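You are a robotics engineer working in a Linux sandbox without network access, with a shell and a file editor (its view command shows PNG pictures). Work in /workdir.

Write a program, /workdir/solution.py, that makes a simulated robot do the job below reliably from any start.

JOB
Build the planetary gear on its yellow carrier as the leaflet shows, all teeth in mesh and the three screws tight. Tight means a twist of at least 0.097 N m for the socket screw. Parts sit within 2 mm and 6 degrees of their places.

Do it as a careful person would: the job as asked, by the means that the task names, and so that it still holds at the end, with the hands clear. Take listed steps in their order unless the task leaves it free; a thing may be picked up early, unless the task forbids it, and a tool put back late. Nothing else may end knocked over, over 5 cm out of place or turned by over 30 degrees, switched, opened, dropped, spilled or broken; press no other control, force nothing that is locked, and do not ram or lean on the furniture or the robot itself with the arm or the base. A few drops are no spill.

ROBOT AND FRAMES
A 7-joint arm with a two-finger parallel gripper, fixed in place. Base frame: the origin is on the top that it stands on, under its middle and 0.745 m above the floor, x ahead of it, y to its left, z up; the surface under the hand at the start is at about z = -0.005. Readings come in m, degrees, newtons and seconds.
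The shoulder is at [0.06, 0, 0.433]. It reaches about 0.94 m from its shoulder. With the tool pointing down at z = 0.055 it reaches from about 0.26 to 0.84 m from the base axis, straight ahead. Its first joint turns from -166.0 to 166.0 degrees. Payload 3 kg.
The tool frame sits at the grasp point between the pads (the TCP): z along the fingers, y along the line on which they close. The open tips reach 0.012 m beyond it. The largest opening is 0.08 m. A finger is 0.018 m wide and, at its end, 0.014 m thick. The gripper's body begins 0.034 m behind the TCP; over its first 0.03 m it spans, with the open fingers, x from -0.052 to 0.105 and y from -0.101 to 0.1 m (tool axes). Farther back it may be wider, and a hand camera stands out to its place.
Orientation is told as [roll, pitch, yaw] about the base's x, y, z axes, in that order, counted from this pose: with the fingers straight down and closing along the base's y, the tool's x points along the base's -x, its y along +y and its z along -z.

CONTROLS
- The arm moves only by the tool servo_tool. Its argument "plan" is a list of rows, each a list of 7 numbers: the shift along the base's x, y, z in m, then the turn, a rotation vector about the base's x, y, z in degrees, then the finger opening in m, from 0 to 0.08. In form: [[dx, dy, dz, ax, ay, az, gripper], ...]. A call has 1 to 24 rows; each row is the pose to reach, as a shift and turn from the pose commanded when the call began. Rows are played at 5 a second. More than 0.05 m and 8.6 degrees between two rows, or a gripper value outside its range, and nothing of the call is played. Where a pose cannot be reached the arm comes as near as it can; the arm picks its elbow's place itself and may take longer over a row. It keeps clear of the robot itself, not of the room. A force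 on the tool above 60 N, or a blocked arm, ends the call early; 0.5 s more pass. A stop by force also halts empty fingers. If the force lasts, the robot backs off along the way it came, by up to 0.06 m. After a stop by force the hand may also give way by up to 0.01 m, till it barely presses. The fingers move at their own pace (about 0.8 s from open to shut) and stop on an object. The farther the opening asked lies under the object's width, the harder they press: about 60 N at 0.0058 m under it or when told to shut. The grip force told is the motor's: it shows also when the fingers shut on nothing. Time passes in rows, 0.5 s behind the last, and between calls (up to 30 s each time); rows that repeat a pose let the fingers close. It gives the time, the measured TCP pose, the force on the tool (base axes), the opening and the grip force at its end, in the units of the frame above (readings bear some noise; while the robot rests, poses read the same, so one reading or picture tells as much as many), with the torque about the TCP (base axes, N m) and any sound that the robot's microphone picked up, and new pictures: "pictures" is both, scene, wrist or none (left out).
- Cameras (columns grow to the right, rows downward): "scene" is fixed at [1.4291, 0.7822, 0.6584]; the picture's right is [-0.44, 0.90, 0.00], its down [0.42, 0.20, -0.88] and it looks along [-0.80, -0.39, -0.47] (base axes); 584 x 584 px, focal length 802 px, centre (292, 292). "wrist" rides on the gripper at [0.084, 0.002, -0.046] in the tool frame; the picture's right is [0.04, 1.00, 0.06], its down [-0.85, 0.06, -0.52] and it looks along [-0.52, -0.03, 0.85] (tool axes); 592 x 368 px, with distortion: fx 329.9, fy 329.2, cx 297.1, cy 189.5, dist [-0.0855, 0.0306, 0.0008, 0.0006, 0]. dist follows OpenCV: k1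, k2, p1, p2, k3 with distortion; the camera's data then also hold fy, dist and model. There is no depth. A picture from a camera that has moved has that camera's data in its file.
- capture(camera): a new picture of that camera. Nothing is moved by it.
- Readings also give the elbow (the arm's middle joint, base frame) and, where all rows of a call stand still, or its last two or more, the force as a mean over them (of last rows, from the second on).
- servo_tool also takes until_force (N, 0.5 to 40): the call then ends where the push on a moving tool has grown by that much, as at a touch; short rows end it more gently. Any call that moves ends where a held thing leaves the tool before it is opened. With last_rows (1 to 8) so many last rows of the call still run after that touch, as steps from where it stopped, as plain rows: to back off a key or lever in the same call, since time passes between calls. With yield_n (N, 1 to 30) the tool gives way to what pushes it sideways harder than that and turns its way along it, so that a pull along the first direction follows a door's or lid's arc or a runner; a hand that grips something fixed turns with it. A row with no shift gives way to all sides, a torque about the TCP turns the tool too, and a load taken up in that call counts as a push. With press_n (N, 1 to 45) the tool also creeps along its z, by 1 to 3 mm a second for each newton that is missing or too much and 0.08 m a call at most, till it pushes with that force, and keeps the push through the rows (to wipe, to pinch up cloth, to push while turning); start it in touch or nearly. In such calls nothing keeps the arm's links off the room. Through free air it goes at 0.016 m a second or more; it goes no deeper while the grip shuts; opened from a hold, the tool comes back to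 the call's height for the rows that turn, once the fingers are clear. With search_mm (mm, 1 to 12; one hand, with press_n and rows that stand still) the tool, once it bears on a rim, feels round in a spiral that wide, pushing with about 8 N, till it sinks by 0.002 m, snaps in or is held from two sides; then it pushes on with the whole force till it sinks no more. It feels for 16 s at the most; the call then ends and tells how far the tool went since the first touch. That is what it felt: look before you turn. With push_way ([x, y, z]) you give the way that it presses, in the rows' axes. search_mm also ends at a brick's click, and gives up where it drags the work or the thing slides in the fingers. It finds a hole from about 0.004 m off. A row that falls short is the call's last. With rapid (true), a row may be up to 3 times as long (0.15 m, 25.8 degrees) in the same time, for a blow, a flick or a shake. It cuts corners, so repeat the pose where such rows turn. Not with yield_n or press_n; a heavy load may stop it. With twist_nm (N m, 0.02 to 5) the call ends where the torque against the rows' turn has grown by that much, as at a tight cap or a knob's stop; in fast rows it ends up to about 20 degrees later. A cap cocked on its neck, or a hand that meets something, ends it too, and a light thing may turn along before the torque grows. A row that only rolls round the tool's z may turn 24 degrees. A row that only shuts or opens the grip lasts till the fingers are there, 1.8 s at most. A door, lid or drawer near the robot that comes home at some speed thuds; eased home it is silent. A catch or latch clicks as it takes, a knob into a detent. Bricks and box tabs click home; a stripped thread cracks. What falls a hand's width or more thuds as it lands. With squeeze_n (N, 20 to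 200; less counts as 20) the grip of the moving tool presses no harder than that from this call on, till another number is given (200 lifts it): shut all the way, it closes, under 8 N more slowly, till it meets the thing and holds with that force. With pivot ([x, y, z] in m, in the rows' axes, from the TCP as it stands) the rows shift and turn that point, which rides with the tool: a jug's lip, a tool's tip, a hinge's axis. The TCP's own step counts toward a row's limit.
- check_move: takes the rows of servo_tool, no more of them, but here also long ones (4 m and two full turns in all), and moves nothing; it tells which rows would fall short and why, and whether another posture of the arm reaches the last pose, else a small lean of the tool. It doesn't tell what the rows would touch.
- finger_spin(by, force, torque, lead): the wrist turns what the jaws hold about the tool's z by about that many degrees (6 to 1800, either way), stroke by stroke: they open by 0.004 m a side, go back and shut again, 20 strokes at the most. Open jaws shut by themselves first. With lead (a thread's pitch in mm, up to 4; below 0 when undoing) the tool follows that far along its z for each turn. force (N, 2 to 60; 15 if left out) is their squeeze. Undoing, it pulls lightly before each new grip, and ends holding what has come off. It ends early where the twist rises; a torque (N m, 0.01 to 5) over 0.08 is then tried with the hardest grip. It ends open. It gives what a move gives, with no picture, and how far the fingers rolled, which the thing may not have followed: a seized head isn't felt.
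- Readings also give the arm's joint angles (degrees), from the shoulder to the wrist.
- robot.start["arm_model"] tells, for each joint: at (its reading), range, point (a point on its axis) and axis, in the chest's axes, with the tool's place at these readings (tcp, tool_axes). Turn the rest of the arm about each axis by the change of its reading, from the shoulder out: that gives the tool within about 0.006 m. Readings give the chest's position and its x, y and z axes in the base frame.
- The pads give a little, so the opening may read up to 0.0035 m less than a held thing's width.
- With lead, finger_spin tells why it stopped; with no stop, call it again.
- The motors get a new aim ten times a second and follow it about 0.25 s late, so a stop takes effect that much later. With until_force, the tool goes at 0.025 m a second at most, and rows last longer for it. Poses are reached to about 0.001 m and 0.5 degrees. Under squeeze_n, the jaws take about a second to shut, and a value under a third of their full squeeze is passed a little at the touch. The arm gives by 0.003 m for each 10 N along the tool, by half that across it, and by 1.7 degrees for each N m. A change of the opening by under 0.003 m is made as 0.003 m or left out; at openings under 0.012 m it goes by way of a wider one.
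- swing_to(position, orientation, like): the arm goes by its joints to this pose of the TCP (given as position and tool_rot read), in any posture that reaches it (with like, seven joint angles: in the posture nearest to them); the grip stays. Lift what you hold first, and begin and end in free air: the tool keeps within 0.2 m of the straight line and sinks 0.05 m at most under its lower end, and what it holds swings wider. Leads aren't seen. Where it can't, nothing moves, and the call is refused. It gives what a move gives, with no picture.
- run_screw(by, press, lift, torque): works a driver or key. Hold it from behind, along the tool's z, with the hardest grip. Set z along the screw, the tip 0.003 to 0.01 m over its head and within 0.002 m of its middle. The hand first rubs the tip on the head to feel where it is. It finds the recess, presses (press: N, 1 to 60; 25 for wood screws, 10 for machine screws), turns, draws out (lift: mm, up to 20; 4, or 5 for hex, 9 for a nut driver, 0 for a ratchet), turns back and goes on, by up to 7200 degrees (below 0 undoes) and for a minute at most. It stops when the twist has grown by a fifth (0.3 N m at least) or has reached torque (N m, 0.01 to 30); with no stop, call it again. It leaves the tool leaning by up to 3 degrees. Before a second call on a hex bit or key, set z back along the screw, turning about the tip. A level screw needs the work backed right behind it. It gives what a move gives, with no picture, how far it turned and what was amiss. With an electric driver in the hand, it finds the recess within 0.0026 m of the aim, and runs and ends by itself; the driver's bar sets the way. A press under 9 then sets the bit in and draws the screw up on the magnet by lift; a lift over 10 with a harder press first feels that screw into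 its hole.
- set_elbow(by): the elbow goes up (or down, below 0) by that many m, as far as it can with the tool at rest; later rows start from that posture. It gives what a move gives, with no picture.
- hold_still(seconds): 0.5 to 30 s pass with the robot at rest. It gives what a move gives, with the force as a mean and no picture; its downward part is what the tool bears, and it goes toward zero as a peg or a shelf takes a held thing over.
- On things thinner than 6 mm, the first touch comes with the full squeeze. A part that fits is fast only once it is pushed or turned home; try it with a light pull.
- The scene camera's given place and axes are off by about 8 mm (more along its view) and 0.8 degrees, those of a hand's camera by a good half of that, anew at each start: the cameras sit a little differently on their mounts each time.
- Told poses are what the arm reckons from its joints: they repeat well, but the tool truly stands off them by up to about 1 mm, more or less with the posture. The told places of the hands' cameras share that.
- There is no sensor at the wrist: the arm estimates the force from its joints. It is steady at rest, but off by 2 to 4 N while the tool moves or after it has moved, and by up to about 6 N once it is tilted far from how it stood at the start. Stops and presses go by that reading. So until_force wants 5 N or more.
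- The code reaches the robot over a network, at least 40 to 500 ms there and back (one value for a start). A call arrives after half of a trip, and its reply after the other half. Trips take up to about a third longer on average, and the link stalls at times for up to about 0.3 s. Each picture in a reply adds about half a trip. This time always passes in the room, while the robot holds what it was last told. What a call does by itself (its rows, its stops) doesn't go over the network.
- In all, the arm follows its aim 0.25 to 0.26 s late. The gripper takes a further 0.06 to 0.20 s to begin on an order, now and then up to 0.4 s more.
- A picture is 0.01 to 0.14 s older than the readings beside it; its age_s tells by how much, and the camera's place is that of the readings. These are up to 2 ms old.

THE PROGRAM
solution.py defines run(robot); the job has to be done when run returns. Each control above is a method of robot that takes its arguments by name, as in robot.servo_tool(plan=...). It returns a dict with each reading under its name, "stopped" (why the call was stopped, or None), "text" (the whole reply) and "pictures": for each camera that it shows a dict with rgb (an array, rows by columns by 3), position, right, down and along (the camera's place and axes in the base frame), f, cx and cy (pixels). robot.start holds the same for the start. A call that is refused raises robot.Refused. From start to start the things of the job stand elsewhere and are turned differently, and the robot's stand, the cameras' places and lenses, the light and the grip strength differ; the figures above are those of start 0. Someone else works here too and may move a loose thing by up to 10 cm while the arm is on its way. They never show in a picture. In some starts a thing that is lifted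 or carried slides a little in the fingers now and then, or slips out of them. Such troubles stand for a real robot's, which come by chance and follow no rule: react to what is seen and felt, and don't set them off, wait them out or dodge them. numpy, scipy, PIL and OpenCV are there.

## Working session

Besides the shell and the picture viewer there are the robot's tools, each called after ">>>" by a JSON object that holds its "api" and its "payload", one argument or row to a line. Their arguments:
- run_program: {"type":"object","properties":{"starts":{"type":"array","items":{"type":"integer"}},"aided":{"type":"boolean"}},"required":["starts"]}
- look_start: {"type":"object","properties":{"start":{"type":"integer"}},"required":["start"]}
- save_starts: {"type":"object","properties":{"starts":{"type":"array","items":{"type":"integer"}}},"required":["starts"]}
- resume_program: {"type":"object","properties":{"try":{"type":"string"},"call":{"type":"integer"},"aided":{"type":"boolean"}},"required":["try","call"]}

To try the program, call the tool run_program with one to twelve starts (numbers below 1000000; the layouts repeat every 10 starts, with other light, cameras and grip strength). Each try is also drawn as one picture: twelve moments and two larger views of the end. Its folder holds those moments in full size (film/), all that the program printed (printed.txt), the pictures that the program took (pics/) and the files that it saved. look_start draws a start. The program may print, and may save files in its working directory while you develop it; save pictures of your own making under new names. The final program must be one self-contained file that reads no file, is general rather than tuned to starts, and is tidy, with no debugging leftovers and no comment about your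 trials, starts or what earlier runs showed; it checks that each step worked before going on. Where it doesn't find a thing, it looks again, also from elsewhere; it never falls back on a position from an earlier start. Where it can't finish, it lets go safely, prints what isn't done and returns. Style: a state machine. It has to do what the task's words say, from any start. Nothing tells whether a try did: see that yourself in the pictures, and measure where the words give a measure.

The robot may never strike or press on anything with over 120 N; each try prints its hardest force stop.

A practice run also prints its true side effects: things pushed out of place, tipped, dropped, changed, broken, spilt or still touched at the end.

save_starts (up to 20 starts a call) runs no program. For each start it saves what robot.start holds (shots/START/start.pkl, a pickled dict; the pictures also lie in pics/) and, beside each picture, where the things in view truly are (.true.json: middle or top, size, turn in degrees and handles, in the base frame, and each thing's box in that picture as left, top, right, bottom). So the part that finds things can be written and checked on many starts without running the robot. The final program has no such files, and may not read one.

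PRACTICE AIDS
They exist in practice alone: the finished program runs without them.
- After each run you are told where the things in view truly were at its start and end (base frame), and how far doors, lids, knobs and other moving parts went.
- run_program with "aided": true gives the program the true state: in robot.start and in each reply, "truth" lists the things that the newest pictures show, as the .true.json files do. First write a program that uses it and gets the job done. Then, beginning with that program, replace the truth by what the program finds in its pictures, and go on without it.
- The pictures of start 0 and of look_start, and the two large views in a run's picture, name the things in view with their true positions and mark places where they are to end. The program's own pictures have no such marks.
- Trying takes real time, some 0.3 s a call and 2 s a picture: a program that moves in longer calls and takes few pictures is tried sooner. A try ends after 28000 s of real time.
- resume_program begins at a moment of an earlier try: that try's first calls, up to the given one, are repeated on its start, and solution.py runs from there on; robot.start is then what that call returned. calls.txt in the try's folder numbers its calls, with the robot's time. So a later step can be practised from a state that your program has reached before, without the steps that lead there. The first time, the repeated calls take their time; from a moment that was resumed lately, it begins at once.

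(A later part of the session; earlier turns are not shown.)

View /workdir/v/wr.png

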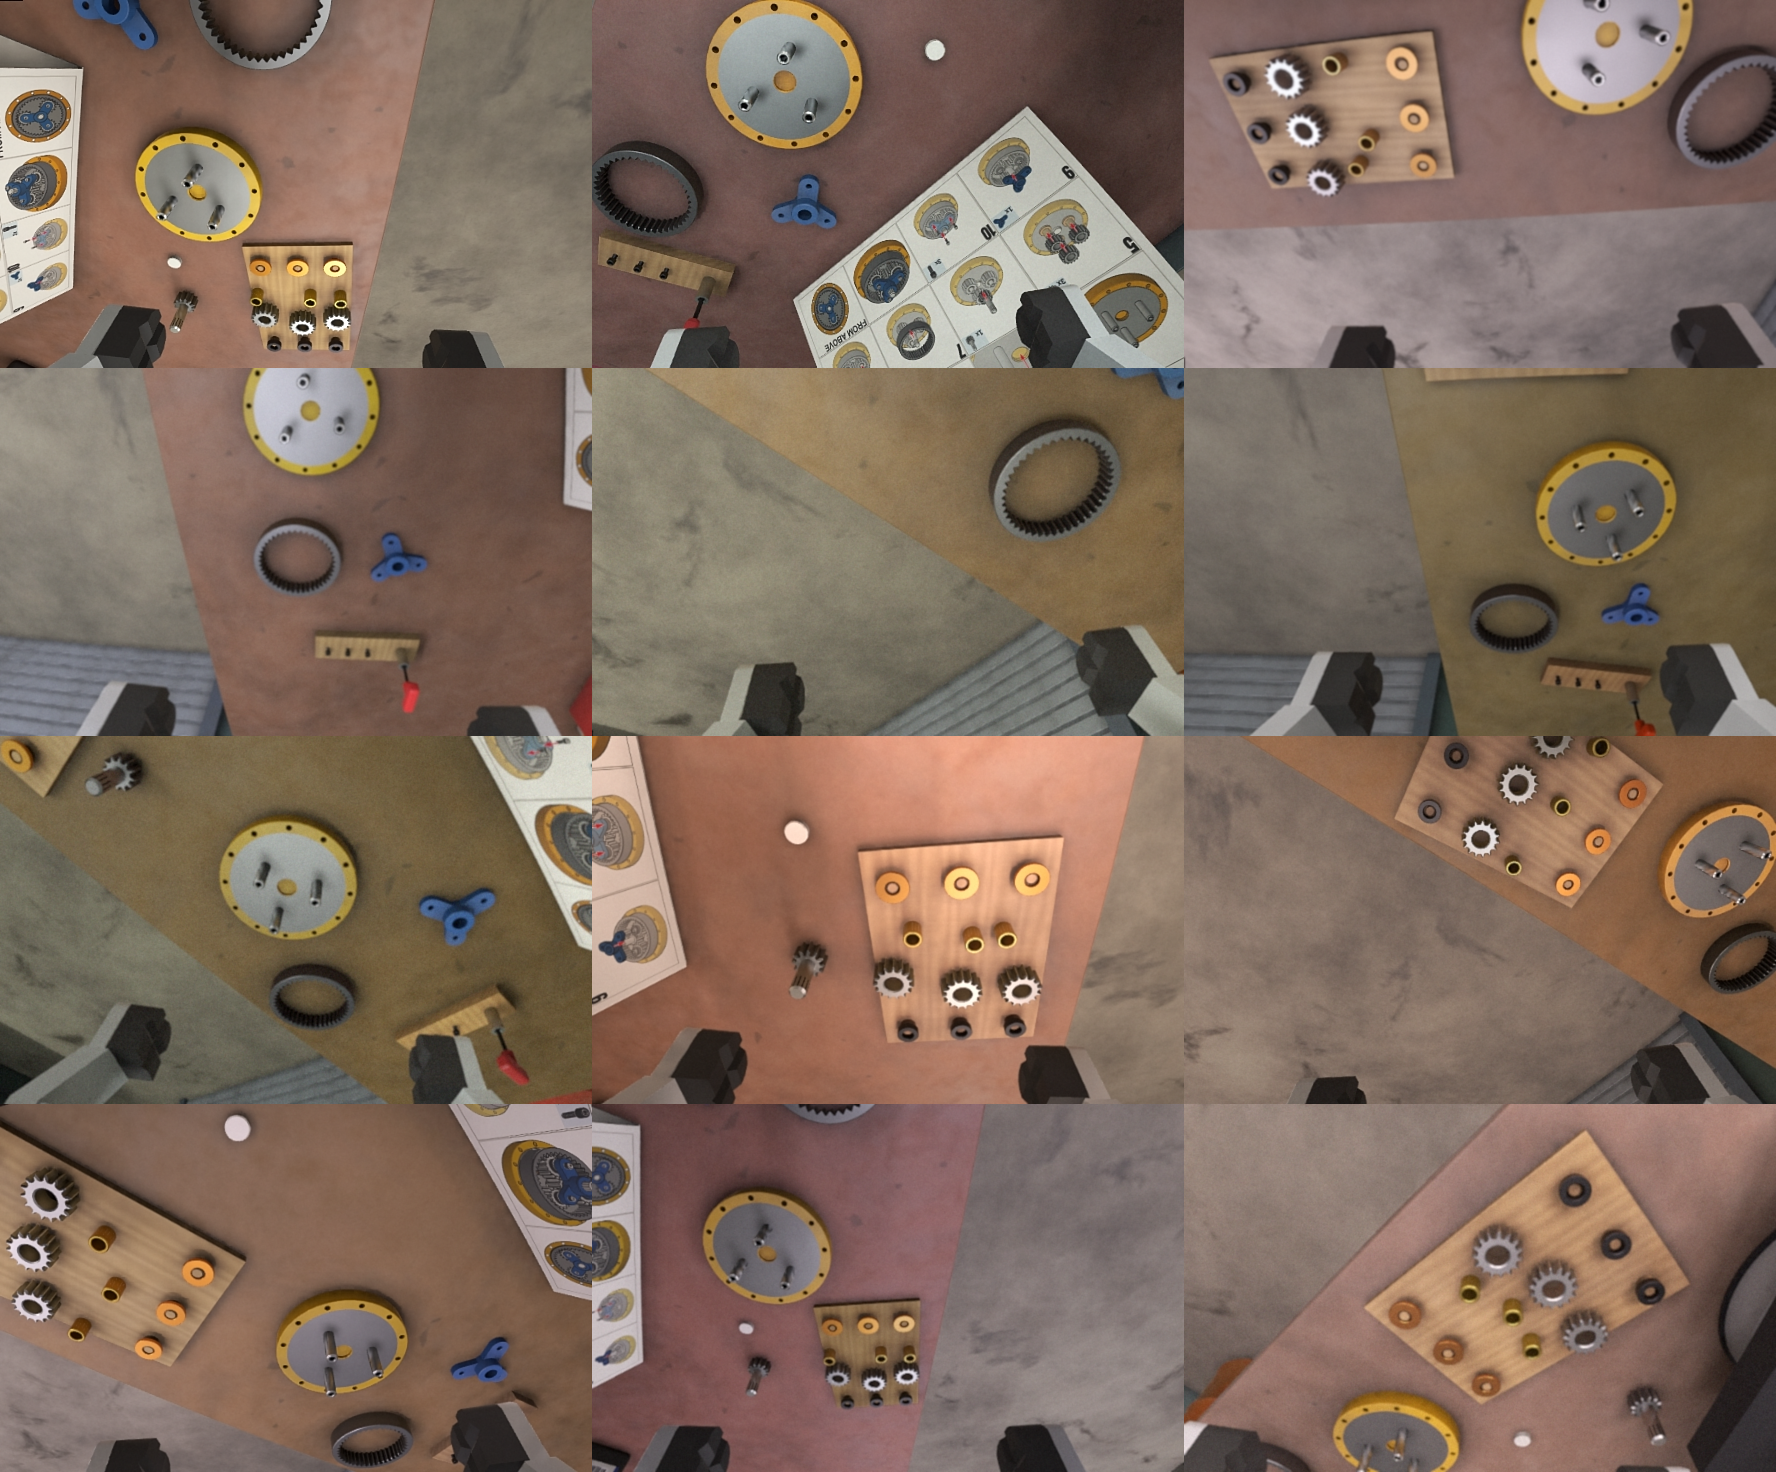

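```bash
cd /workdir && cat > solution.py <<'EOF'
import numpy as np, time, pickle, os
from scipy.spatial.transform import Rotation as Rot
def run(robot):
    print(os.getcwd(), [m for m in dir(robot) if not m.startswith('_')])
    print(robot.start.get('truth'))
    r=robot.swing_to(position=[0.50,0.25,0.15],orientation=[0,0,0]); print(r['text'])
    r=robot.capture(camera='wrist'); print(r['text']); print(r.keys()); print(r.get('truth'))
    r=robot.swing_to(position=[0.43,0.25,0.10],orientation=[0,0,0])
    r=robot.capture(camera='wrist')
    r=robot.swing_to(position=[0.43,0.25,0.25],orientation=[0,0,0])
    r=robot.swing_to(position=[0.42,0.12,0.30],orientation=[0,-10,-80]); print(r['text'])
    r=robot.capture(camera='wrist')
    r=robot.swing_to(position=[0.46,0.12,0.16],orientation=[0,-10,-80]); print(r['text'])
    r=robot.capture(camera='wrist')
    r=robot.swing_to(position=[0.43,0.25,0.25],orientation=[0,0,0])
    r=robot.swing_to(position=[0.05,0.40,0.22],orientation=[0,0,90]); print(r['text'])
    r=robot.capture(camera='wrist'); print(r.get('truth'))
    r=robot.check_move(plan=[[0,0,-0.1,0,0,0,0.08],[0,0.6,-0.1,0,0,0,0.08]]); print(r)
    r=robot.servo_tool(plan=[[0,0,0.01,0,0,0,0.04]],pictures='both'); print(r['text'])
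EOF
```

```text
(no output)
```

>>> {"api": "run_program", "payload": {
  "starts": [0],
  "aided": true
}}

```text
start 0: the program ran to its end; ended at 19 s after 14 calls; force stops 0; side effects: none; picture: runs/002_start0/film.png
truly, at the start (base frame, m): thrust washer middle [0.55, 0.44, 0.015], turned 29.0 degrees; thrust washer middle [0.555, 0.387, 0.015], turned -167.0 degrees; thrust washer middle [0.56, 0.333, 0.015], turned 165.0 degrees; needle bearing middle [0.615, 0.455, 0.014], turned 150.0 degrees; needle bearing middle [0.617, 0.409, 0.014], turned 81.0 degrees; needle bearing middle [0.624, 0.326, 0.014], turned -177.0 degrees; planet gear middle [0.661, 0.454, 0.014], turned -62.0 degrees; planet gear middle [0.68, 0.4, 0.014], turned -21.0 degrees; planet gear middle [0.667, 0.338, 0.014], turned 127.0 degrees; spacer collar middle [0.736, 0.46, 0.017], turned -174.0 degrees; spacer collar middle [0.742, 0.406, 0.017], turned -89.0 degrees; spacer collar middle [0.747, 0.353, 0.017], turned 156.0 degrees; thrust button middle [0.577, 0.196, -0.001], turned -170.0 degrees; sun gear middle [0.663, 0.203, 0.028], turned 165.0 degrees; ring gear middle [0.216, 0.34, 0.008], turned -161.0 degrees; keeper plate middle [0.226, 0.187, 0.007], turned -178.0 degrees
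truly, at the end (base frame, m): thrust washer middle [0.55, 0.44, 0.015], turned 29.0 degrees; thrust washer middle [0.555, 0.387, 0.015], turned -167.0 degrees; thrust washer middle [0.56, 0.333, 0.015], turned 165.0 degrees; needle bearing middle [0.615, 0.455, 0.014], turned 150.0 degrees; needle bearing middle [0.617, 0.409, 0.014], turned 81.0 degrees; needle bearing middle [0.624, 0.326, 0.014], turned -177.0 degrees; planet gear middle [0.661, 0.454, 0.014], turned -62.0 degrees; planet gear middle [0.68, 0.4, 0.014], turned -21.0 degrees; planet gear middle [0.667, 0.338, 0.014], turned 127.0 degrees; spacer collar middle [0.736, 0.46, 0.017], turned -174.0 degrees; spacer collar middle [0.742, 0.406, 0.017], turned -89.0 degrees; spacer collar middle [0.747, 0.353, 0.017], turned 156.0 degrees; thrust button middle [0.577, 0.196, -0.001], turned -170.0 degrees; sun gear middle [0.663, 0.203, 0.028], turned 165.0 degrees; ring gear middle [0.216, 0.34, 0.008], turned -161.0 degrees; keeper plate middle [0.226, 0.187, 0.007], turned -178.0 degrees
 'foot_top_z': [0.012, 0.017]}, {'name': 'thrust washer', 'centre': [0.56, 0.333, 0.015], 'size': [0.032, 0.032, 0.004], 'yaw': 165.0, 'tilt': 0, 'foot_top_z': [0.012, 0.017]}, {'name': 'needle bearing', 'centre': [0.615, 0.455, 0.014], 'size': [0.019, 0.019, 0.021], 'yaw': 150.0, 'tilt': 0, 'foot_top_z': [0.004, 0.025]}, {'name': 'needle bearing', 'centre': [0.617, 0.409, 0.014], 'size': [0.019, 0.019, 0.021], 'yaw': 81.0, 'tilt': 0, 'foot_top_z': [0.004, 0.025]}, {'name': 'needle bearing', 'centre': [0.624, 0.326, 0.014], 'size': [0.019, 0.019, 0.021], 'yaw': -177.0, 'tilt': 0, 'foot_top_z': [0.004, 0.025]}, {'name': 'planet gear', 'centre': [0.661, 0.454, 0.014], 'size': [0.044, 0.044, 0.021], 'yaw': -62.0, 'tilt':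 0, 'foot_top_z': [0.004, 0.025]}, {'name': 'planet gear', 'centre': [0.68, 0.4, 0.014], 'size': [0.044, 0.044, 0.021], 'yaw': -21.0, 'tilt': 0, 'foot_top_z': [0.004, 0.025]}, {'name': 'planet gear', 'centre': [0.667, 0.338, 0.014], 'size': [0.044, 0.044, 0.021], 'yaw': 127.0, 'tilt': 0, 'foot_top_z': [0.004, 0.025]}, {'name': 'spacer collar', 'centre': [0.736, 0.46, 0.017], 'size': [0.025, 0.025, 0.008], 'yaw': -174.0, 'tilt': 0, 'foot_top_z': [0.012, 0.021]}, {'name': 'spacer collar', 'centre': [0.742, 0.406, 0.017], 'size': [0.025, 0.025, 0.008], 'yaw': -89.0, 'tilt': 0, 'foot_top_z': [0.012, 0.021]}, {'name': 'spacer collar', 'centre': [0.747, 0.353, 0.017], 'size': [0.025, 0.025, 0.008], 'yaw': 156.0, 'tilt': 0, 'foot_top_z': [0.012, 0.021]}, {'name': 'thrust button', 'centre': [0.577, 0.196, -0.001], 'size': [0.021, 0.021, 0.008], 'yaw': -170.0, 'tilt': 0, 'foot_top_z': [-0.005, 0.003]}, {'name': 'sun gear', 'centre': [0.663, 0.203, 0.028], 'size': [0.037, 0.037, 0.066], 'yaw': 165.0, 'tilt': 0, 'foot_top_z': [-0.005, 0.061]}, {'name': 'ring gear', 'centre': [0.216, 0.34, 0.008], 'size': [0.132, 0.132, 0.025], 'yaw': -161.0, 'tilt': 0, 'foot_top_z': [-0.005, 0.02]}, {'name': 'keeper plate', 'centre': [0.226, 0.187, 0.007], 'size': [0.087, 0.079, 0.023], 'yaw': -178.0, 'tilt': 0, 'foot_top_z': [-0.005, 0.018]}], 'pictures': {}}
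time: 18.6
position: [0.0501, 0.3997, 0.23]
tool_rot: [0.0, 0.1, 89.8]
contact_force: [1.5, -0.2, -1.0]
wrist_torque: [-0.16, 0.24, 0.12]
opening: 0.04
finger_force: 0.1
joint angles: [30.0, -2.5, 62.4, 156.3, 5.3, 25.1, -2.1]
elbow: [0.0449, 0.0761, 0.75]
joints allow a turn about the tool's z of: [140.0, -200.0]
chest position: [0.0002, 0.0, 0.4329]
chest axes: [[1.0, 0.0, 0.0], [0.0, 1.0, 0.0], [0.0, 0.0, 1.0]]
```

```bash
cd /workdir; ls -R runs/002_start0; cut -c1-700 runs/002_start0/printed.txt; cat runs/002_start0/calls.txt
```

```text
runs/002_start0:
calls.txt
film
film.png
pics
printed.txt
solution.py

runs/002_start0/film:
00_0s.png
01_0s.png
02_6s.png
03_6s.png
04_12s.png
05_12s.png
06_17s.png
07_17s.png
08_19s.png
09_19s.png
10_19s.png
11_19s.png

runs/002_start0/pics:
000_scene.json
000_scene.png
000_wrist.json
000_wrist.png
002_wrist.json
002_wrist.png
004_wrist.json
004_wrist.png
008_wrist.json
008_wrist.png
011_wrist.json
011_wrist.png
015_wrist.json
015_wrist.png
017_scene.json
017_scene.png
017_wrist.json
017_wrist.png
/workdir/runs/002_start0 ['Refused', 'start']
[{'name': 'thrust washer', 'centre': [0.55, 0.44, 0.015], 'size': [0.032, 0.032, 0.004], 'yaw': 29.0, 'tilt': 0, 'foot_top_z': [0.012, 0.017]}, {'name': 'thrust washer', 'centre': [0.555, 0.387, 0.015], 'size': [0.032, 0.032, 0.004], 'yaw': -167.0, 'tilt': 0, 'foot_top_z': [0.012, 0.017]}, {'name': 'thrust washer', 'centre': [0.56, 0.333, 0.015], 'size': [0.032, 0.032, 0.004], 'yaw': 165.0, 'tilt': 0, 'foot_top_z': [0.012, 0.017]}, {'name': 'needle bearing', 'centre': [0.615, 0.455, 0.014], 'size': [0.019, 0.019, 0.021], 'yaw': 150.0, 'tilt': 0, 'foot_top_z': [0.004, 0.025]}, {'name': 'needle bearing', 'centre': [0.617, 0.409, 0.014], 'size': [0.019, 0.019, 0.021], 'yaw': 81.0, 'tilt': 0, 'f
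time: 2.4
position: [0.5001, 0.2507, 0.1506]
tool_rot: [0.0, 0.1, 0.2]
contact_force: [0.3, 0.2, -0.6]
wrist_torque: [-0.29, 0.01, 0.15]
opening: 0.0799
finger_force: 0.0
joint angles: [31.0, 24.3, -1.1, 134.9, 1.4, 20.9, 28.5]
elbow: [0.2369, 0.1039, 0.687]
chest position: [0.0002, 0.0, 0.4329]
chest axes: [[1.0, 0.0, 0.0], [0.0, 1.0, 0.0], [0.0, 0.0, 1.0]]
taken
dict_keys(['stopped', 'text', 'taken', 'truth', 'pictures'])
[{'name': 'thrust washer', 'centre': [0.55, 0.44, 0.015], 'size': [0.032, 0.032, 0.004], 'yaw': 29.0, 'tilt': 0, 'foot_top_z': [0.012, 0.017]}, {'name': 'thrust washer', 'centre': [0.555, 0.387, 0.015], 'size': [0.032, 0.032, 0.004], 'yaw': -167.0, 'tilt': 0, 'foot_top_z': [0.012, 0.017]}, {'name': 'thrust washer', 'centre': [0.56, 0.333, 0.015], 'size': [0.032, 0.032, 0.004], 'yaw': 165.0, 'tilt': 0, 'foot_top_z': [0.012, 0.017]}, {'name': 'needle bearing', 'centre': [0.615, 0.455, 0.014], 'size': [0.019, 0.019, 0.021], 'yaw': 150.0, 'tilt': 0, 'foot_top_z': [0.004, 0.025]}, {'name': 'needle bearing', 'centre': [0.617, 0.409, 0.014], 'size': [0.019, 0.019, 0.021], 'yaw': 81.0, 'tilt': 0, 'f
time: 9.0
position: [0.4199, 0.1203, 0.2995]
tool_rot: [-0.2, -9.9, -80.1]
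contact_force: [0.1, 0.2, 0.9]
wrist_torque: [-0.32, 0.03, 0.17]
opening: 0.0799
finger_force: 0.1
joint angles: [-30.1, -24.9, 55.5, 156.6, 16.1, 41.7, 90.0]
elbow: [0.0159, 0.1039, 0.739]
chest position: [0.0002, 0.0, 0.4329]
chest axes: [[1.0, 0.0, 0.0], [0.0, 1.0, 0.0], [0.0, 0.0, 1.0]]
time: 11.8
position: [0.4603, 0.12, 0.1599]
tool_rot: [0.1, -10.0, -79.9]
contact_force: [0.1, -1.6, 0.3]
wrist_torque: [0.03, 0.11, 0.13]
opening: 0.0799
finger_force: 0.0
joint angles: [-80.7, -47.9, 113.6, 145.1, 66.2, 37.8, 57.5]
elbow: [0.093, 0.265, 0.62]
chest position: [0.0002, 0.0, 0.4329]
chest axes: [[1.0, 0.0, 0.0], [0.0, 1.0, 0.0], [0.0, 0.0, 1.0]]
time: 17.3
position: [0.0501, 0.3999, 0.2196]
tool_rot: [-0.1, 0.1, 89.8]
contact_force: [-0.2, -1.2, 1.8]
wrist_torque: [-0.13, 0.08, 0.06]
opening: 0.0799
finger_force: 0.0
joint angles: [29.4, 1.5, 61.4, 156.3, -3.4, 23.2, 4.0]
elbow: [0.066, 0.0862, 0.7481]
chest position: [0.0002, 0.0, 0.4329]
chest axes: [[1.0, 0.0001, 0.0], [-0.0001, 1.0, 0.0], [0.0, 0.0, 1.0]]
[{'name': 'thrust washer', 'centre': [0.55, 0.44, 0.015], 'size': [0.032, 0.032, 0.004], 'yaw': 29.0, 'tilt': 0, 'foot_top_z': [0.012, 0.017]}, {'name': 'thrust washer', 'centre': [0.555, 0.387, 0.015], 'size': [0.032, 0.032, 0.004], 'yaw': -167.0, 'tilt': 0, 'foot_top_z': [0.012, 0.017]}, {'name': 'thrust washer', 'centre': [0.56, 0.333, 0.015], 'size': [0.032, 0.032, 0.004], 'yaw': 165.0, 'tilt': 0, 'foot_top_z': [0.012, 0.017]}, {'name': 'needle bearing', 'centre': [0.615, 0.455, 0.014], 'size': [0.019, 0.019, 0.021], 'yaw': 150.0, 'tilt': 0, 'foot_top_z': [0.004, 0.025]}, {'name': 'needle bearing', 'centre': [0.617, 0.409, 0.014], 'size': [0.019, 0.019, 0.021], 'yaw': 81.0, 'tilt': 0, 'f
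{'stopped': None, 'text': 'would fall short: row 2 (row 2: the arm is stretched; short by 0.201 m and 0.0 degrees; no clear posture reaches the last pose from here)', 'would fall short': 'row 2 (row 2: the arm is stretched; short by 0.201 m and 0.0 degrees; no clear posture reaches the last pose from here)', 'truth': [{'name': 'thrust washer', 'centre': [0.55, 0.44, 0.015], 'size': [0.032, 0.032, 0.004], 'yaw': 29.0, 'tilt': 0, 'foot_top_z': [0.012, 0.017]}, {'name': 'thrust washer', 'centre': [0.555, 0.387, 0.015], 'size': [0.032, 0.032, 0.004], 'yaw': -167.0, 'tilt': 0, 'foot_top_z': [0.012, 0.017]}, {'name': 'thrust washer', 'centre': [0.56, 0.333, 0.015], 'size': [0.032, 0.032, 0.004], '
time: 18.6
position: [0.0501, 0.3997, 0.23]
tool_rot: [0.0, 0.1, 89.8]
contact_force: [1.5, -0.2, -1.0]
wrist_torque: [-0.16, 0.24, 0.12]
opening: 0.04
finger_force: 0.1
joint angles: [30.0, -2.5, 62.4, 156.3, 5.3, 25.1, -2.1]
elbow: [0.0449, 0.0761, 0.75]
joints allow a turn about the tool's z of: [140.0, -200.0]
chest position: [0.0002, 0.0, 0.4329]
chest axes: [[1.0, 0.0, 0.0], [0.0, 1.0, 0.0], [0.0, 0.0, 1.0]]
1 2.4 s swing_to
2 2.5 s capture
3 4.5 s swing_to
4 4.7 s capture
5 6.3 s swing_to
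6 9.0 s swing_to
7 9.2 s capture
8 11.8 s swing_to
9 11.9 s capture
10 14.8 s swing_to
11 17.3 s swing_to
12 17.5 s capture
13 17.7 s check_move
14 18.6 s servo_tool
```

View /workdir/runs/002_start0/film.png

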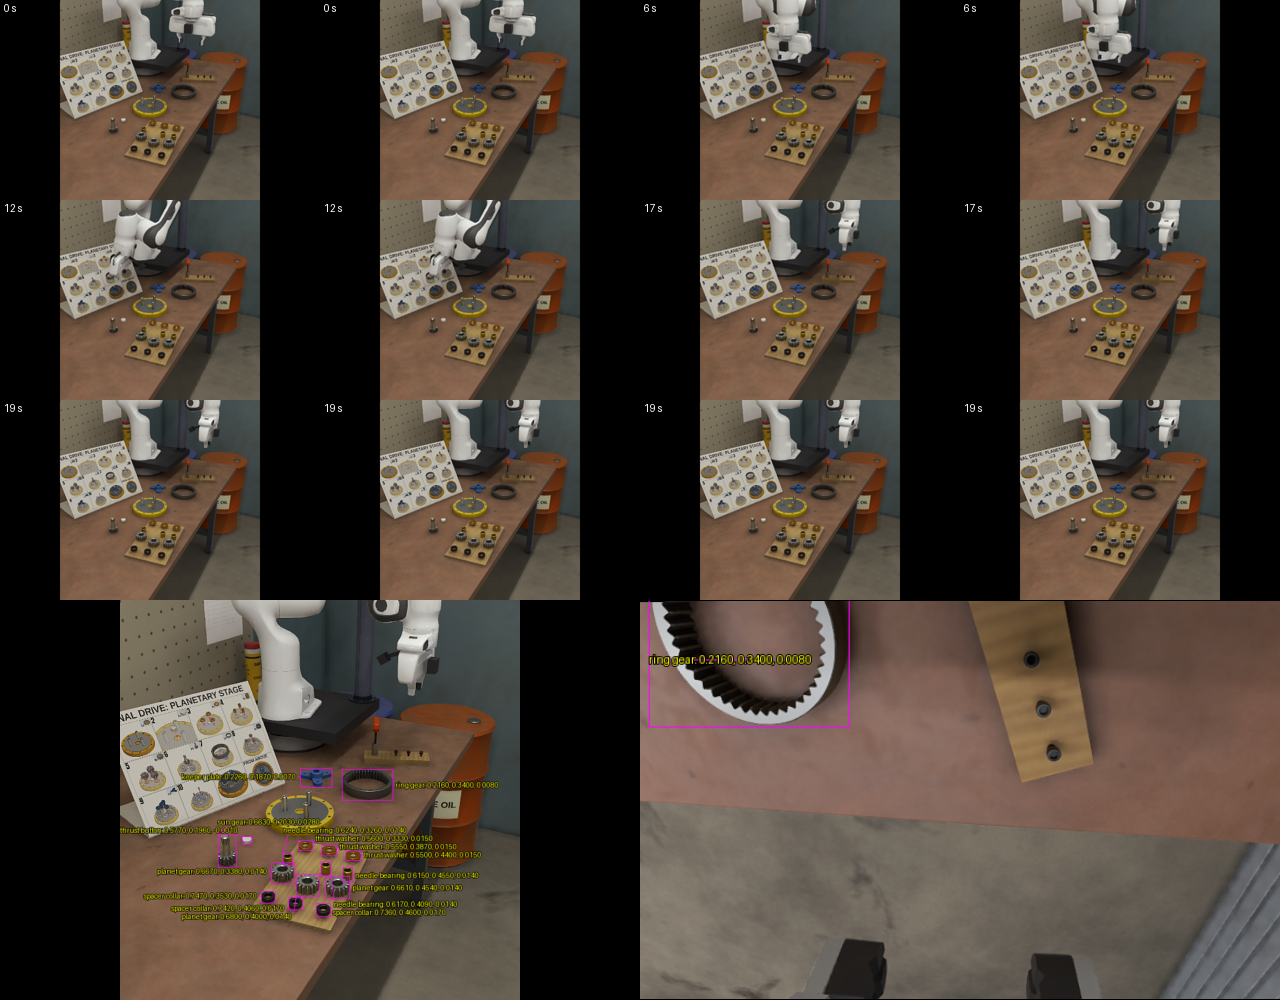

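```bash
cd /workdir && cat > mont.py <<'EOF'
import sys
from PIL import Image, ImageDraw
def mont(files,out,cols=2,scale=1.5,crop=None):
    ims=[Image.open(f).convert('RGB') for f in files]
    if crop: ims=[i.crop(crop) for i in ims]
    ims=[i.resize((int(i.width*scale),int(i.height*scale)),Image.LANCZOS) for i in ims]
    w=max(i.width for i in ims);h=max(i.height for i in ims)
    W=Image.new('RGB',(w*cols,h*((len(ims)+cols-1)//cols)))
    for j,im in enumerate(ims):
        ImageDraw.Draw(im).text((2,2),'/'.join(files[j].split('/')[-3:]).replace('pics/',''),fill=(0,255,0))
        W.paste(im,((j%cols)*w,(j//cols)*h))
    W.save(out)
if __name__=='__main__':
    mont(sys.argv[4:],sys.argv[1],int(sys.argv[2]),float(sys.argv[3]))
EOF
python3 mont.py v/m.png 2 1.6 runs/002_start0/pics/0{02,04,08,11}_wrist.png
```

```text
(no output)
```

View /workdir/v/m.png

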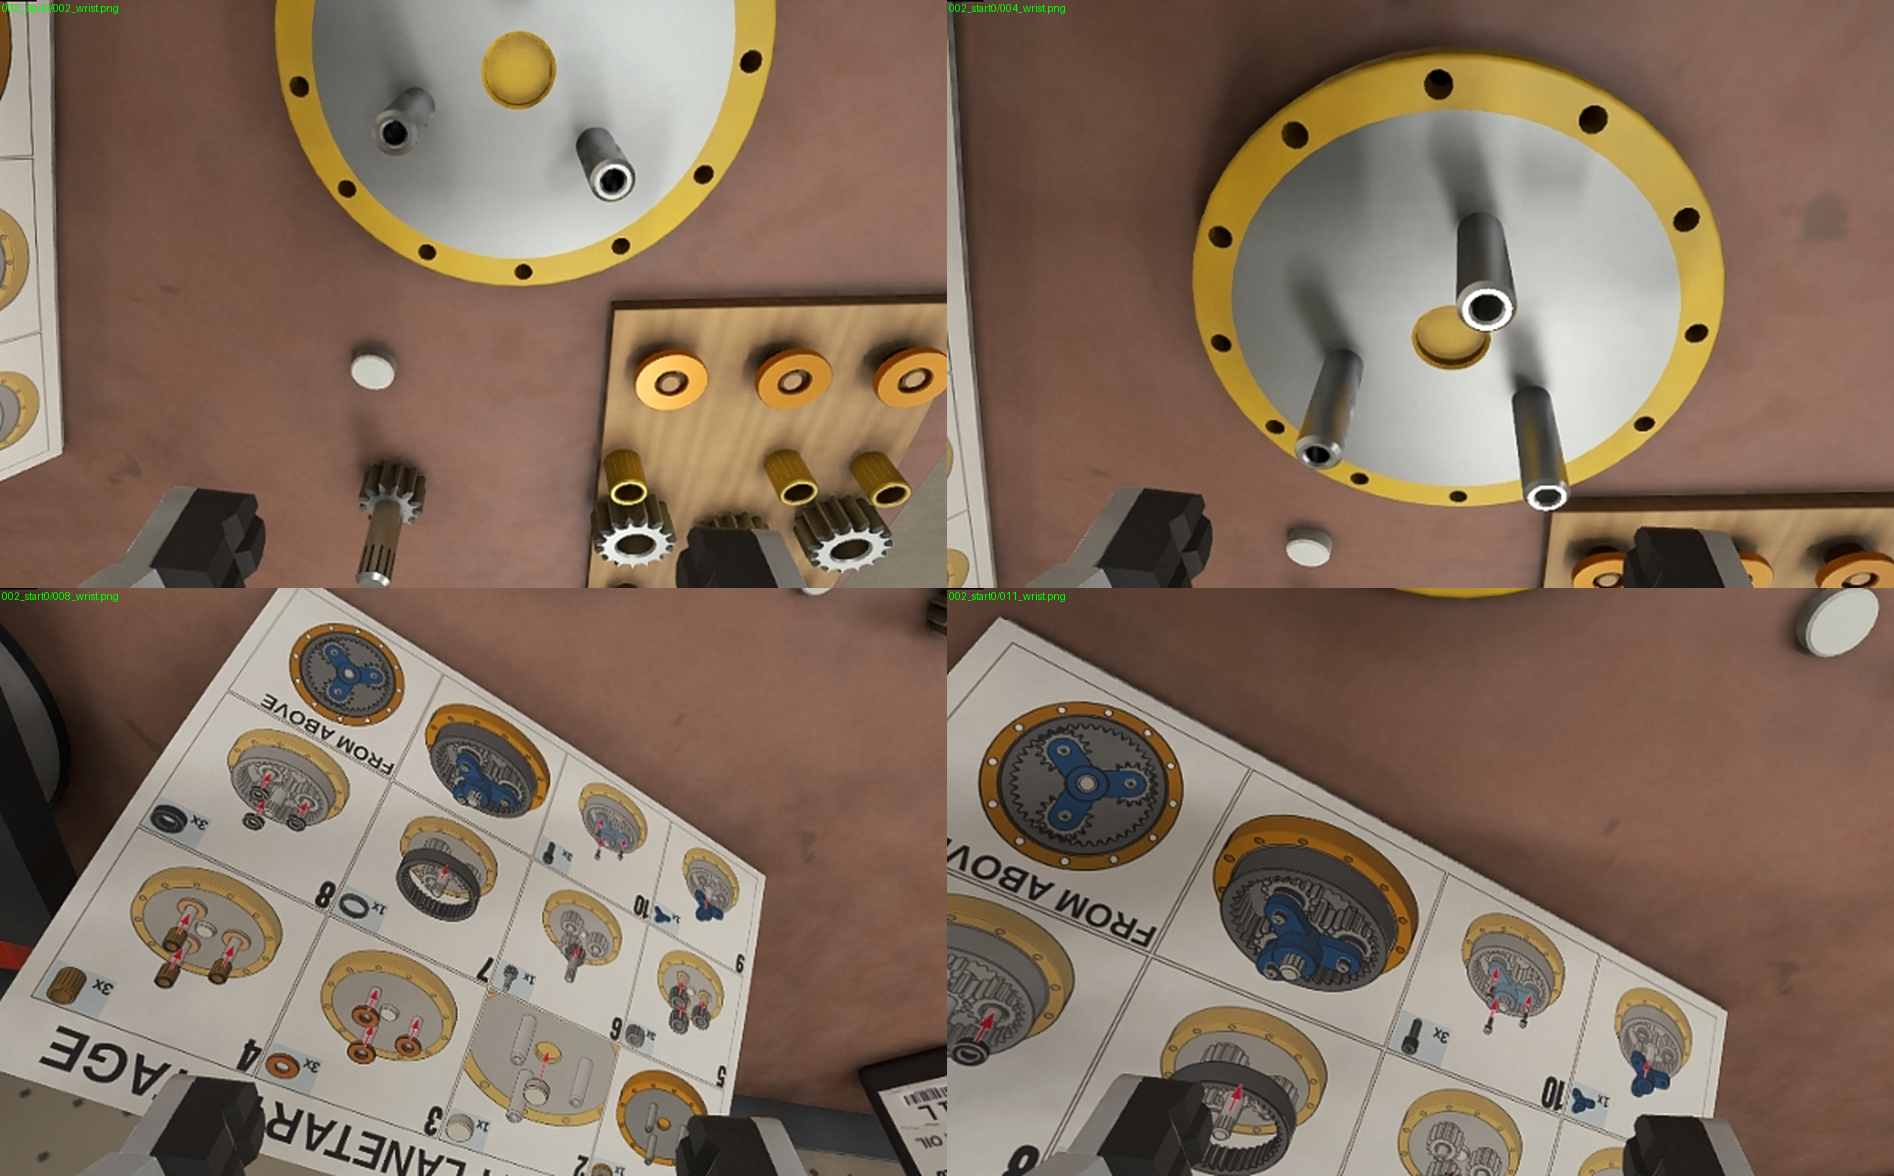

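```bash
cd /workdir && cat > solution.py <<'EOF'
import numpy as np, time, pickle, os
from scipy.spatial.transform import Rotation as Rot
def run(robot):
    S={'r':robot.start}
    log=[]
    def pose():
        return np.array(S['r']['position']),Rot.from_euler('xyz',S['r']['tool_rot'],degrees=True)
    def go(p,e,g=0.08,pic=None,hold=2,step=0.04):
        p0,R0=pose()
        R=Rot.from_euler('xyz',e,degrees=True)
        d=np.array(p)-p0; rv=(R*R0.inv()).as_rotvec(degrees=True)
        n=int(max(1,np.ceil(np.linalg.norm(d)/step),np.ceil(np.linalg.norm(rv)/8)))
        rows=[[*(d*k/n),*(rv*k/n),g] for k in range(1,n+1)]
        rows+= [rows[-1]]*hold
        t=time.time()
        S['r']=r=robot.servo_tool(plan=[[float(x) for x in q] for q in rows[:24]],**({'pictures':'wrist'} if pic else {}))
        print(pic,np.round((np.array(r['position'])-p)*1000,1),np.round(np.array(r['tool_rot'])-e,1),r['contact_force'],r['joint angles'],r['stopped'],round(time.time()-t,2))
        if pic: log.append((pic,r))
    c=np.array([0.445,0.275])
    for yaw in (0,-45,-90,0,60,120,170):
        go([*c,0.17],[0,0,yaw],pic='car')
    go([*c,0.17],[0,0,30])
    for d in ([0.06,0,0.12],[0.06,0.06,0.12],[0.06,-0.06,0.2],[-0.03,0,0.10]):
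        go([c[0]+d[0],c[1]+d[1],d[2]],[0,0,0],pic='car')
    go([c[0]+0.05,c[1],0.12],[0,25,0],pic='car')
    go([c[0]-0.08,c[1],0.12],[0,-20,0],pic='car')
    go([c[0],c[1]+0.05,0.12],[-20,0,0],pic='car')
    go([c[0],c[1]-0.05,0.15],[20,0,0],pic='car')
    print('fine')
    for k in range(4): go([*c,0.12],[0,0,0],hold=0)
    for k in range(1,6): go([c[0]+0.0003*k,c[1],0.12],[0,0,0],hold=0)
    for k in range(1,6): go([c[0],c[1]+0.0003*k,0.12],[0,0,0],hold=0)
    for k in range(1,6): go([c[0],c[1],0.12-0.005*k],[0,0,0],hold=0)
    go([*c,0.12],[0,0,0],g=0.02,hold=6,pic='fing')
    go([*c,0.12],[0,0,0],g=0.0,hold=6,pic='fing')
    for name,p in (('washer',[0.555,0.387]),('bearing',[0.617,0.409]),('planet',[0.68,0.40]),('collar',[0.742,0.406]),('sun',[0.663,0.203]),('button',[0.577,0.196]),('ring',[0.216,0.34]),('keeper',[0.226,0.187])):
        h=0.10 if name in('sun','ring','button') else 0.065
        go([p[0]+0.075,p[1],0.15],[0,0,0],hold=0)
        go([p[0]+0.075,p[1],h],[0,15,0],pic=name)
        go([p[0]+0.01,p[1],h],[0,0,0],pic=name)
        go([p[0]+0.01,p[1],0.15],[0,0,0],hold=0)
    go([0.15,0.40,0.2],[0,0,90])
    go([0.0,0.42,0.2],[0,0,170],pic='screw')
    go([0.0,0.42,0.07],[0,0,170],pic='screw')
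    go([0.05,0.42,0.07],[0,-10,170],pic='screw')
    go([0.05,0.42,0.25],[0,0,170])
    go([0.0,0.28,0.2],[0,0,170],pic='key')
    go([0.08,0.30,0.17],[0,-10,179],pic='key')
    pickle.dump(log,open('log.pkl','wb'))
EOF
```

```text
(no output)
```

>>> {"api": "run_program", "payload": {
  "starts": [0]
}}

```text
start 0: the program ran to its end; ended at 128 s after 76 calls; force stops 0; side effects: none; picture: runs/003_start0/film.png
truly, at the start (base frame, m): thrust washer middle [0.55, 0.44, 0.015], turned 29.0 degrees; thrust washer middle [0.555, 0.387, 0.015], turned -167.0 degrees; thrust washer middle [0.56, 0.333, 0.015], turned 165.0 degrees; needle bearing middle [0.615, 0.455, 0.014], turned 150.0 degrees; needle bearing middle [0.617, 0.409, 0.014], turned 81.0 degrees; needle bearing middle [0.624, 0.326, 0.014], turned -177.0 degrees; planet gear middle [0.661, 0.454, 0.014], turned -62.0 degrees; planet gear middle [0.68, 0.4, 0.014], turned -21.0 degrees; planet gear middle [0.667, 0.338, 0.014], turned 127.0 degrees; spacer collar middle [0.736, 0.46, 0.017], turned -174.0 degrees; spacer collar middle [0.742, 0.406, 0.017], turned -89.0 degrees; spacer collar middle [0.747, 0.353, 0.017], turned 156.0 degrees; thrust button middle [0.577, 0.196, -0.001], turned -170.0 degrees; sun gear middle [0.663, 0.203, 0.028], turned 165.0 degrees; ring gear middle [0.216, 0.34, 0.008], turned -161.0 degrees; keeper plate middle [0.226, 0.187, 0.007], turned -178.0 degrees
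truly, at the end (base frame, m): thrust washer middle [0.55, 0.44, 0.015], turned 29.0 degrees; thrust washer middle [0.555, 0.387, 0.015], turned -167.0 degrees; thrust washer middle [0.56, 0.333, 0.015], turned 165.0 degrees; needle bearing middle [0.615, 0.455, 0.014], turned 150.0 degrees; needle bearing middle [0.617, 0.409, 0.014], turned 81.0 degrees; needle bearing middle [0.624, 0.326, 0.014], turned -177.0 degrees; planet gear middle [0.661, 0.454, 0.014], turned -62.0 degrees; planet gear middle [0.68, 0.4, 0.014], turned -21.0 degrees; planet gear middle [0.667, 0.338, 0.014], turned 127.0 degrees; spacer collar middle [0.736, 0.46, 0.017], turned -174.0 degrees; spacer collar middle [0.742, 0.406, 0.017], turned -89.0 degrees; spacer collar middle [0.747, 0.353, 0.017], turned 156.0 degrees; thrust button middle [0.577, 0.196, -0.001], turned -170.0 degrees; sun gear middle [0.663, 0.203, 0.028], turned 165.0 degrees; ring gear middle [0.216, 0.34, 0.008], turned -161.0 degrees; keeper plate middle [0.226, 0.187, 0.007], turned -178.0 degrees
0.   0.  -0.1] [-0.5, -0.3, 0.5] [26.9, 50.3, -12.3, 86.3, 13.5, 44.9, 9.4] None 1.05
sun [ 0.3 -0.7  0.6] [-0.1  0.1  0. ] [-0.9, -1.5, -0.8] [21.6, 65.2, -9.5, 63.0, 13.8, 67.5, 9.5] None 1.65
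sun [ 0.1  0.5 -0.1] [ 0.3  0.2 -0.1] [-0.5, -0.1, -0.9] [29.8, 47.5, -11.7, 101.2, 16.6, 33.0, 7.8] None 1.18
None [-0.4 -0.7 -0.5] [-0.2  0.  -0.1] [1.9, -0.7, -1.7] [31.2, 41.3, -13.5, 103.9, 14.7, 36.6, 9.1] None 0.6
None [0.5 0.7 0.3] [-0.1 -0.1  0. ] [0.1, -0.4, -1.4] [31.8, 38.4, -13.5, 109.2, 14.8, 33.9, 8.8] None 0.45
button [-0.3 -0.5  0. ] [0.  0.1 0. ] [-2.0, -0.2, -1.1] [26.3, 49.5, -10.2, 93.8, 15.9, 52.8, 7.3] None 1.27
button [0.5 0.8 0.5] [0.1 0.  0. ] [0.7, -1.0, 0.3] [32.7, 38.1, -10.6, 120.7, 17.4, 22.5, 8.3] None 1.17
None [-0.9 -0.4 -0.2] [0.1 0.  0. ] [0.7, -0.9, -0.5] [34.6, 31.0, -13.0, 123.4, 15.0, 27.0, 10.0] None 0.71
None [-0.5  0.2  0. ] [ 0.  -0.2 -0.1] [1.1, -1.7, 0.0] [69.6, 15.8, -10.8, 152.6, 13.4, 12.2, 46.3] None 1.23
ring [ 0.7 -0.3 -0.1] [0.1 0.  0.1] [-1.4, -1.2, 1.0] [50.6, 25.9, 4.3, 143.3, 28.6, 22.2, 26.8] None 1.3
ring [ 1.1 -0.3  0. ] [-0.2  0.   0.2] [1.3, -0.6, 1.2] [72.2, 23.9, -2.4, 154.3, 25.8, 2.2, 44.0] None 1.31
None [-0.9  0.3  0.2] [ 0.   0.  -0.3] [0.7, -0.5, 0.2] [83.0, 13.2, -14.2, 157.9, 19.2, 9.8, 50.5] None 0.58
None [ 0.3 -0.2  0.5] [ 0.2  0.1 -0.1] [-0.6, 1.7, -1.3] [54.6, 7.1, -9.6, 170.0, 25.3, 3.2, 19.9] None 0.95
keeper [ 0.1  0.6 -0.9] [-0.3 -0.1  0.2] [0.3, -2.2, 1.8] [35.9, 27.7, 5.3, 155.5, 39.9, 10.9, 0.5] None 1.31
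keeper [-0.4  0.2  0.5] [0.1 0.1 0.2] [0.0, -1.6, 1.2] [18.5, 38.9, 34.8, 165.6, 49.2, -28.1, 1.1] None 1.11
None [-0.4 -0.1 -0.4] [0. 0. 0.] [0.5, -0.7, -1.9] [75.0, 5.6, -10.9, 173.9, 59.1, 1.2, 5.1] None 1.05
None [-0.2 -0.9 -0.4] [ 0.3 -0.1  0. ] [0.9, -0.4, -1.1] [122.7, 7.8, -42.3, 154.1, 15.9, 20.7, -24.2] None 1.84
screw [0.7 0.6 0.5] [-0.1  0.  -0.1] [1.4, -0.3, 1.7] [124.7, 8.1, -24.9, 151.6, 9.4, 21.3, -78.6] None 2.23
screw [-0.3 -0.2 -0.7] [-0.1  0.  -0.1] [0.1, 0.0, 0.9] [108.2, 32.7, -3.8, 144.0, 30.8, 3.9, -95.6] None 1.29
screw [0.9 0.5 0.8] [0.2 0.2 0.1] [0.9, -2.8, -0.3] [75.9, 32.9, 16.2, 145.0, 31.8, 2.0, -112.4] None 1.15
None [-0.3 -0.7 -0.1] [-0.2  0.2 -0.2] [0.3, -0.9, -1.3] [97.6, -2.0, -6.2, 152.8, -0.9, 29.1, -77.6] None 1.04
key [-0.4  0.6  0.5] [ 0.  -0.2  0.2] [-0.3, -0.1, -0.8] [148.2, -15.9, -60.3, 173.5, -43.9, 19.8, -39.2] None 2.02
key [-15.3  -3.7   6. ] [ 0.1  1.9 -1.6] [-1.4, -0.5, -0.6] [163.3, -8.9, -83.1, 173.5, -5.8, 8.8, -91.4] None 1.24
```

```bash
cd /workdir && head -42 runs/003_start0/printed.txt | cut -c1-130; ls runs/003_start0/pics/*wrist.png | wc -l; F=($(ls runs/003_start0/pics/*wrist.png)); python3 mont.py v/m.png 3 1.1 ${F[@]:16:12};  python3 mont.py v/m2.png 3 1.1 ${F[@]:28:12}
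```

```text
car [0.  0.  0.1] [ 0.   0.  -0.1] [0.2, 0.3, -1.9] [41.4, 17.8, -5.1, 142.0, 4.6, 20.3, 32.2] None 1.52
car [ 0.  -0.4 -0.1] [0.1 0.1 0.3] [0.5, 0.9, -0.2] [50.2, 18.3, -12.9, 141.9, 11.7, 20.5, 71.7] None 1.63
car [-0.3  0.6 -0.2] [-0.3  0.  -0.2] [0.9, -0.5, 1.0] [59.4, 19.4, -20.9, 141.2, 19.1, 21.9, 112.0] None 1.65
car [0.1 0.2 0.4] [ 0.1 -0.2  0. ] [1.5, 0.5, -0.4] [40.1, 17.7, -4.0, 142.2, 3.4, 19.9, 33.0] None 2.18
car [-0.1  0.  -0.1] [ 0.1  0.1 -0.1] [0.2, -0.6, -0.7] [29.2, 17.9, 5.5, 141.9, -4.7, 20.5, -21.0] None 1.96
car [ 0.2 -0.7  0.1] [ 0.  -0.1  0. ] [0.3, -1.9, 0.2] [16.0, 18.7, 17.1, 141.7, -14.9, 21.0, -73.8] None 2.02
car [-0.4  0.5  0. ] [0.1 0.1 0.2] [0.3, -0.8, 1.8] [5.5, 20.3, 26.4, 141.1, -24.4, 22.3, -116.9] None 1.86
None [ 0.3 -0.4 -0.4] [-0.2  0.1 -0.1] [0.6, -0.3, -0.3] [35.4, 17.8, 0.0, 141.9, -0.7, 20.5, 6.2] None 2.61
car [ 0.2 -0.1  0.8] [ 0.   0.  -0.1] [-0.7, -2.4, 1.0] [37.2, 30.6, -4.6, 130.3, 7.2, 19.3, 26.6] None 1.42
car [-0.3  0.4 -0.7] [0. 0. 0.] [1.2, -2.0, -0.8] [42.2, 34.1, -4.5, 123.4, 6.6, 22.8, 32.3] None 1.26
car [ 0.4 -0.  -0.1] [0.1 0.  0. ] [-0.7, -0.5, 1.1] [34.1, 15.6, -7.7, 138.5, 4.8, 26.1, 22.3] None 1.51
car [-0.4  0.3  0.8] [0. 0. 0.] [0.9, -1.0, 0.4] [41.9, 27.8, -2.6, 143.3, 7.8, 9.0, 32.0] None 1.44
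car [-0.1 -0.7 -0.1] [ 0.1 -0.2  0.4] [-1.1, -0.4, -0.9] [27.0, 36.1, 2.1, 115.2, 13.3, 51.5, 18.2] None 1.58
car [ 0.4  0.9 -0.1] [ 0.2  0.2 -0.3] [1.8, -0.5, 0.1] [82.7, 29.9, -29.5, 156.9, 9.7, -14.5, 48.6] None 1.8
car [-0.2 -0.1 -0.1] [-0.1 -0.1  0.1] [-0.5, -0.5, -1.0] [75.4, 37.1, -30.0, 124.2, 6.9, 38.2, 42.2] None 1.39
car [ 0.1 -0.5 -0.2] [ 0.1  0.  -0.2] [2.4, 0.2, 0.3] [14.7, 19.7, 17.5, 144.9, 63.8, 12.6, -31.2] None 1.67
fine
None [0.1 0.2 0.3] [-0.2 -0.1  0.3] [-0.6, -0.8, 0.6] [53.6, 27.4, -13.9, 139.1, 23.5, 15.6, 18.1] None 0.84
None [0.1 0.1 0.1] [ 0.4  0.1 -0.2] [0.2, -1.0, 0.2] [52.7, 27.3, -13.1, 139.1, 24.4, 15.4, 17.5] None 0.51
None [0.4 0.  0.2] [-0.1 -0.1 -0.2] [0.1, -2.2, 0.2] [53.5, 27.4, -13.9, 139.1, 23.8, 15.5, 18.4] None 0.46
None [-0.4 -0.2 -0.6] [-0.1 -0.1  0.3] [0.5, -0.1, 0.4] [53.4, 27.4, -13.7, 139.2, 23.7, 15.3, 17.9] None 0.57
None [-0.5  0.2 -0.4] [-0.3  0.3 -0.2] [0.0, -0.1, 0.6] [53.6, 27.5, -14.0, 138.8, 23.6, 16.1, 18.5] None 0.44
None [ 0.6 -0.4  0.7] [ 0.4  0.1 -0.1] [0.4, 0.5, -0.5] [52.6, 27.2, -13.2, 139.0, 24.3, 15.6, 17.5] None 0.44
None [ 0.3 -0.4 -0.5] [-0.1 -0.1  0.2] [-1.0, 0.6, 0.1] [53.3, 27.5, -13.7, 138.9, 23.6, 15.5, 18.0] None 0.45
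None [-0.5  0.7  0.5] [-0.1 -0.1  0.2] [0.5, 0.1, -0.3] [53.5, 27.3, -13.8, 139.0, 23.5, 15.6, 18.2] None 0.45
None [-0.3 -0.4 -0.6] [-0.1 -0.1 -0.1] [-0.9, 0.0, -0.7] [53.3, 27.5, -13.7, 138.9, 23.7, 15.5, 18.2] None 0.49
None [0.2 0.6 0.4] [0.4 0.2 0.3] [-0.6, -0.4, 0.1] [52.6, 27.3, -13.0, 139.0, 24.2, 15.5, 17.4] None 0.6
None [-0.1 -0.4  0.5] [-0.1 -0.1 -0.3] [0.4, -0.3, -0.9] [53.5, 27.3, -13.8, 139.1, 23.7, 15.5, 18.6] None 0.46
None [ 0.7 -0.1 -0.8] [-0.1 -0.1 -0.3] [0.7, 0.8, 0.0] [53.4, 27.6, -13.7, 138.9, 23.8, 15.5, 18.5] None 0.47
None [-0.7  0.   0.3] [-0.1 -0.1  0.2] [1.3, -0.6, -0.4] [53.5, 27.3, -13.7, 139.1, 23.5, 15.5, 18.3] None 0.46
None [0.4 0.1 0.2] [-0.1 -0.1  0.2] [0.8, -0.6, 0.0] [53.5, 27.4, -13.7, 138.9, 23.5, 15.6, 18.3] None 0.45
None [-0.9  0.2 -0.8] [ 0.1  0.4 -0.3] [0.9, -2.5, 0.0] [52.4, 28.2, -12.6, 138.7, 24.5, 15.2, 17.7] None 0.48
None [ 0.6 -0.5  0.2] [ 0.3 -0.1  0.2] [0.2, -1.4, 0.5] [51.6, 28.9, -11.8, 138.6, 24.9, 14.0, 16.7] None 0.62
None [0.4 0.1 0.1] [-0.4  0.2  0.3] [0.4, -0.9, 0.9] [52.2, 29.9, -12.3, 138.0, 24.5, 14.4, 17.4] None 0.49
None [-0.9 -0.3 -0.1] [ 0.3 -0.1 -0.3] [0.9, -1.2, 0.2] [50.6, 30.5, -10.6, 138.1, 25.8, 12.8, 16.5] None 0.48
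None [0.5 0.1 0.7] [-0.4  0.1 -0.2] [0.1, 0.0, 1.5] [51.3, 31.5, -11.2, 137.3, 25.3, 13.3, 17.1] None 0.47
fing [ 0.1  0.7 -0.2] [ 0.4 -0.3  0.2] [0.2, -1.4, -1.5] [52.4, 27.3, -12.8, 139.3, 24.0, 14.8, 17.6] None 1.46
fing [-0.2 -0.4 -0.2] [0.2 0.2 0.2] [0.4, -0.9, -0.6] [52.4, 27.2, -13.0, 139.1, 23.7, 15.5, 17.7] None 1.47
None [-0.3  0.2  0.1] [-0.6  0.4 -0.1] [-0.2, -1.4, -1.3] [48.9, 48.4, -17.1, 91.2, 18.1, 43.9, 24.1] None 1.02
washer [0.1 0.  0.2] [ 0.4 -0.3 -0.1] [-0.2, -2.0, 0.0] [40.0, 63.9, -10.5, 72.0, 21.2, 58.6, 21.1] None 1.23
washer [ 0.1  0.  -0.3] [-0.1 -0.1  0.1] [1.5, -1.9, -0.7] [52.2, 51.8, -14.4, 101.1, 22.8, 30.0, 23.0] None 2.06
None [-0.2  0.2  0.3] [-0.1 -0.1  0.1] [-1.0, -0.1, -1.6] [54.6, 40.7, -17.6, 106.0, 19.4, 36.2, 25.1] None 0.74
39
```

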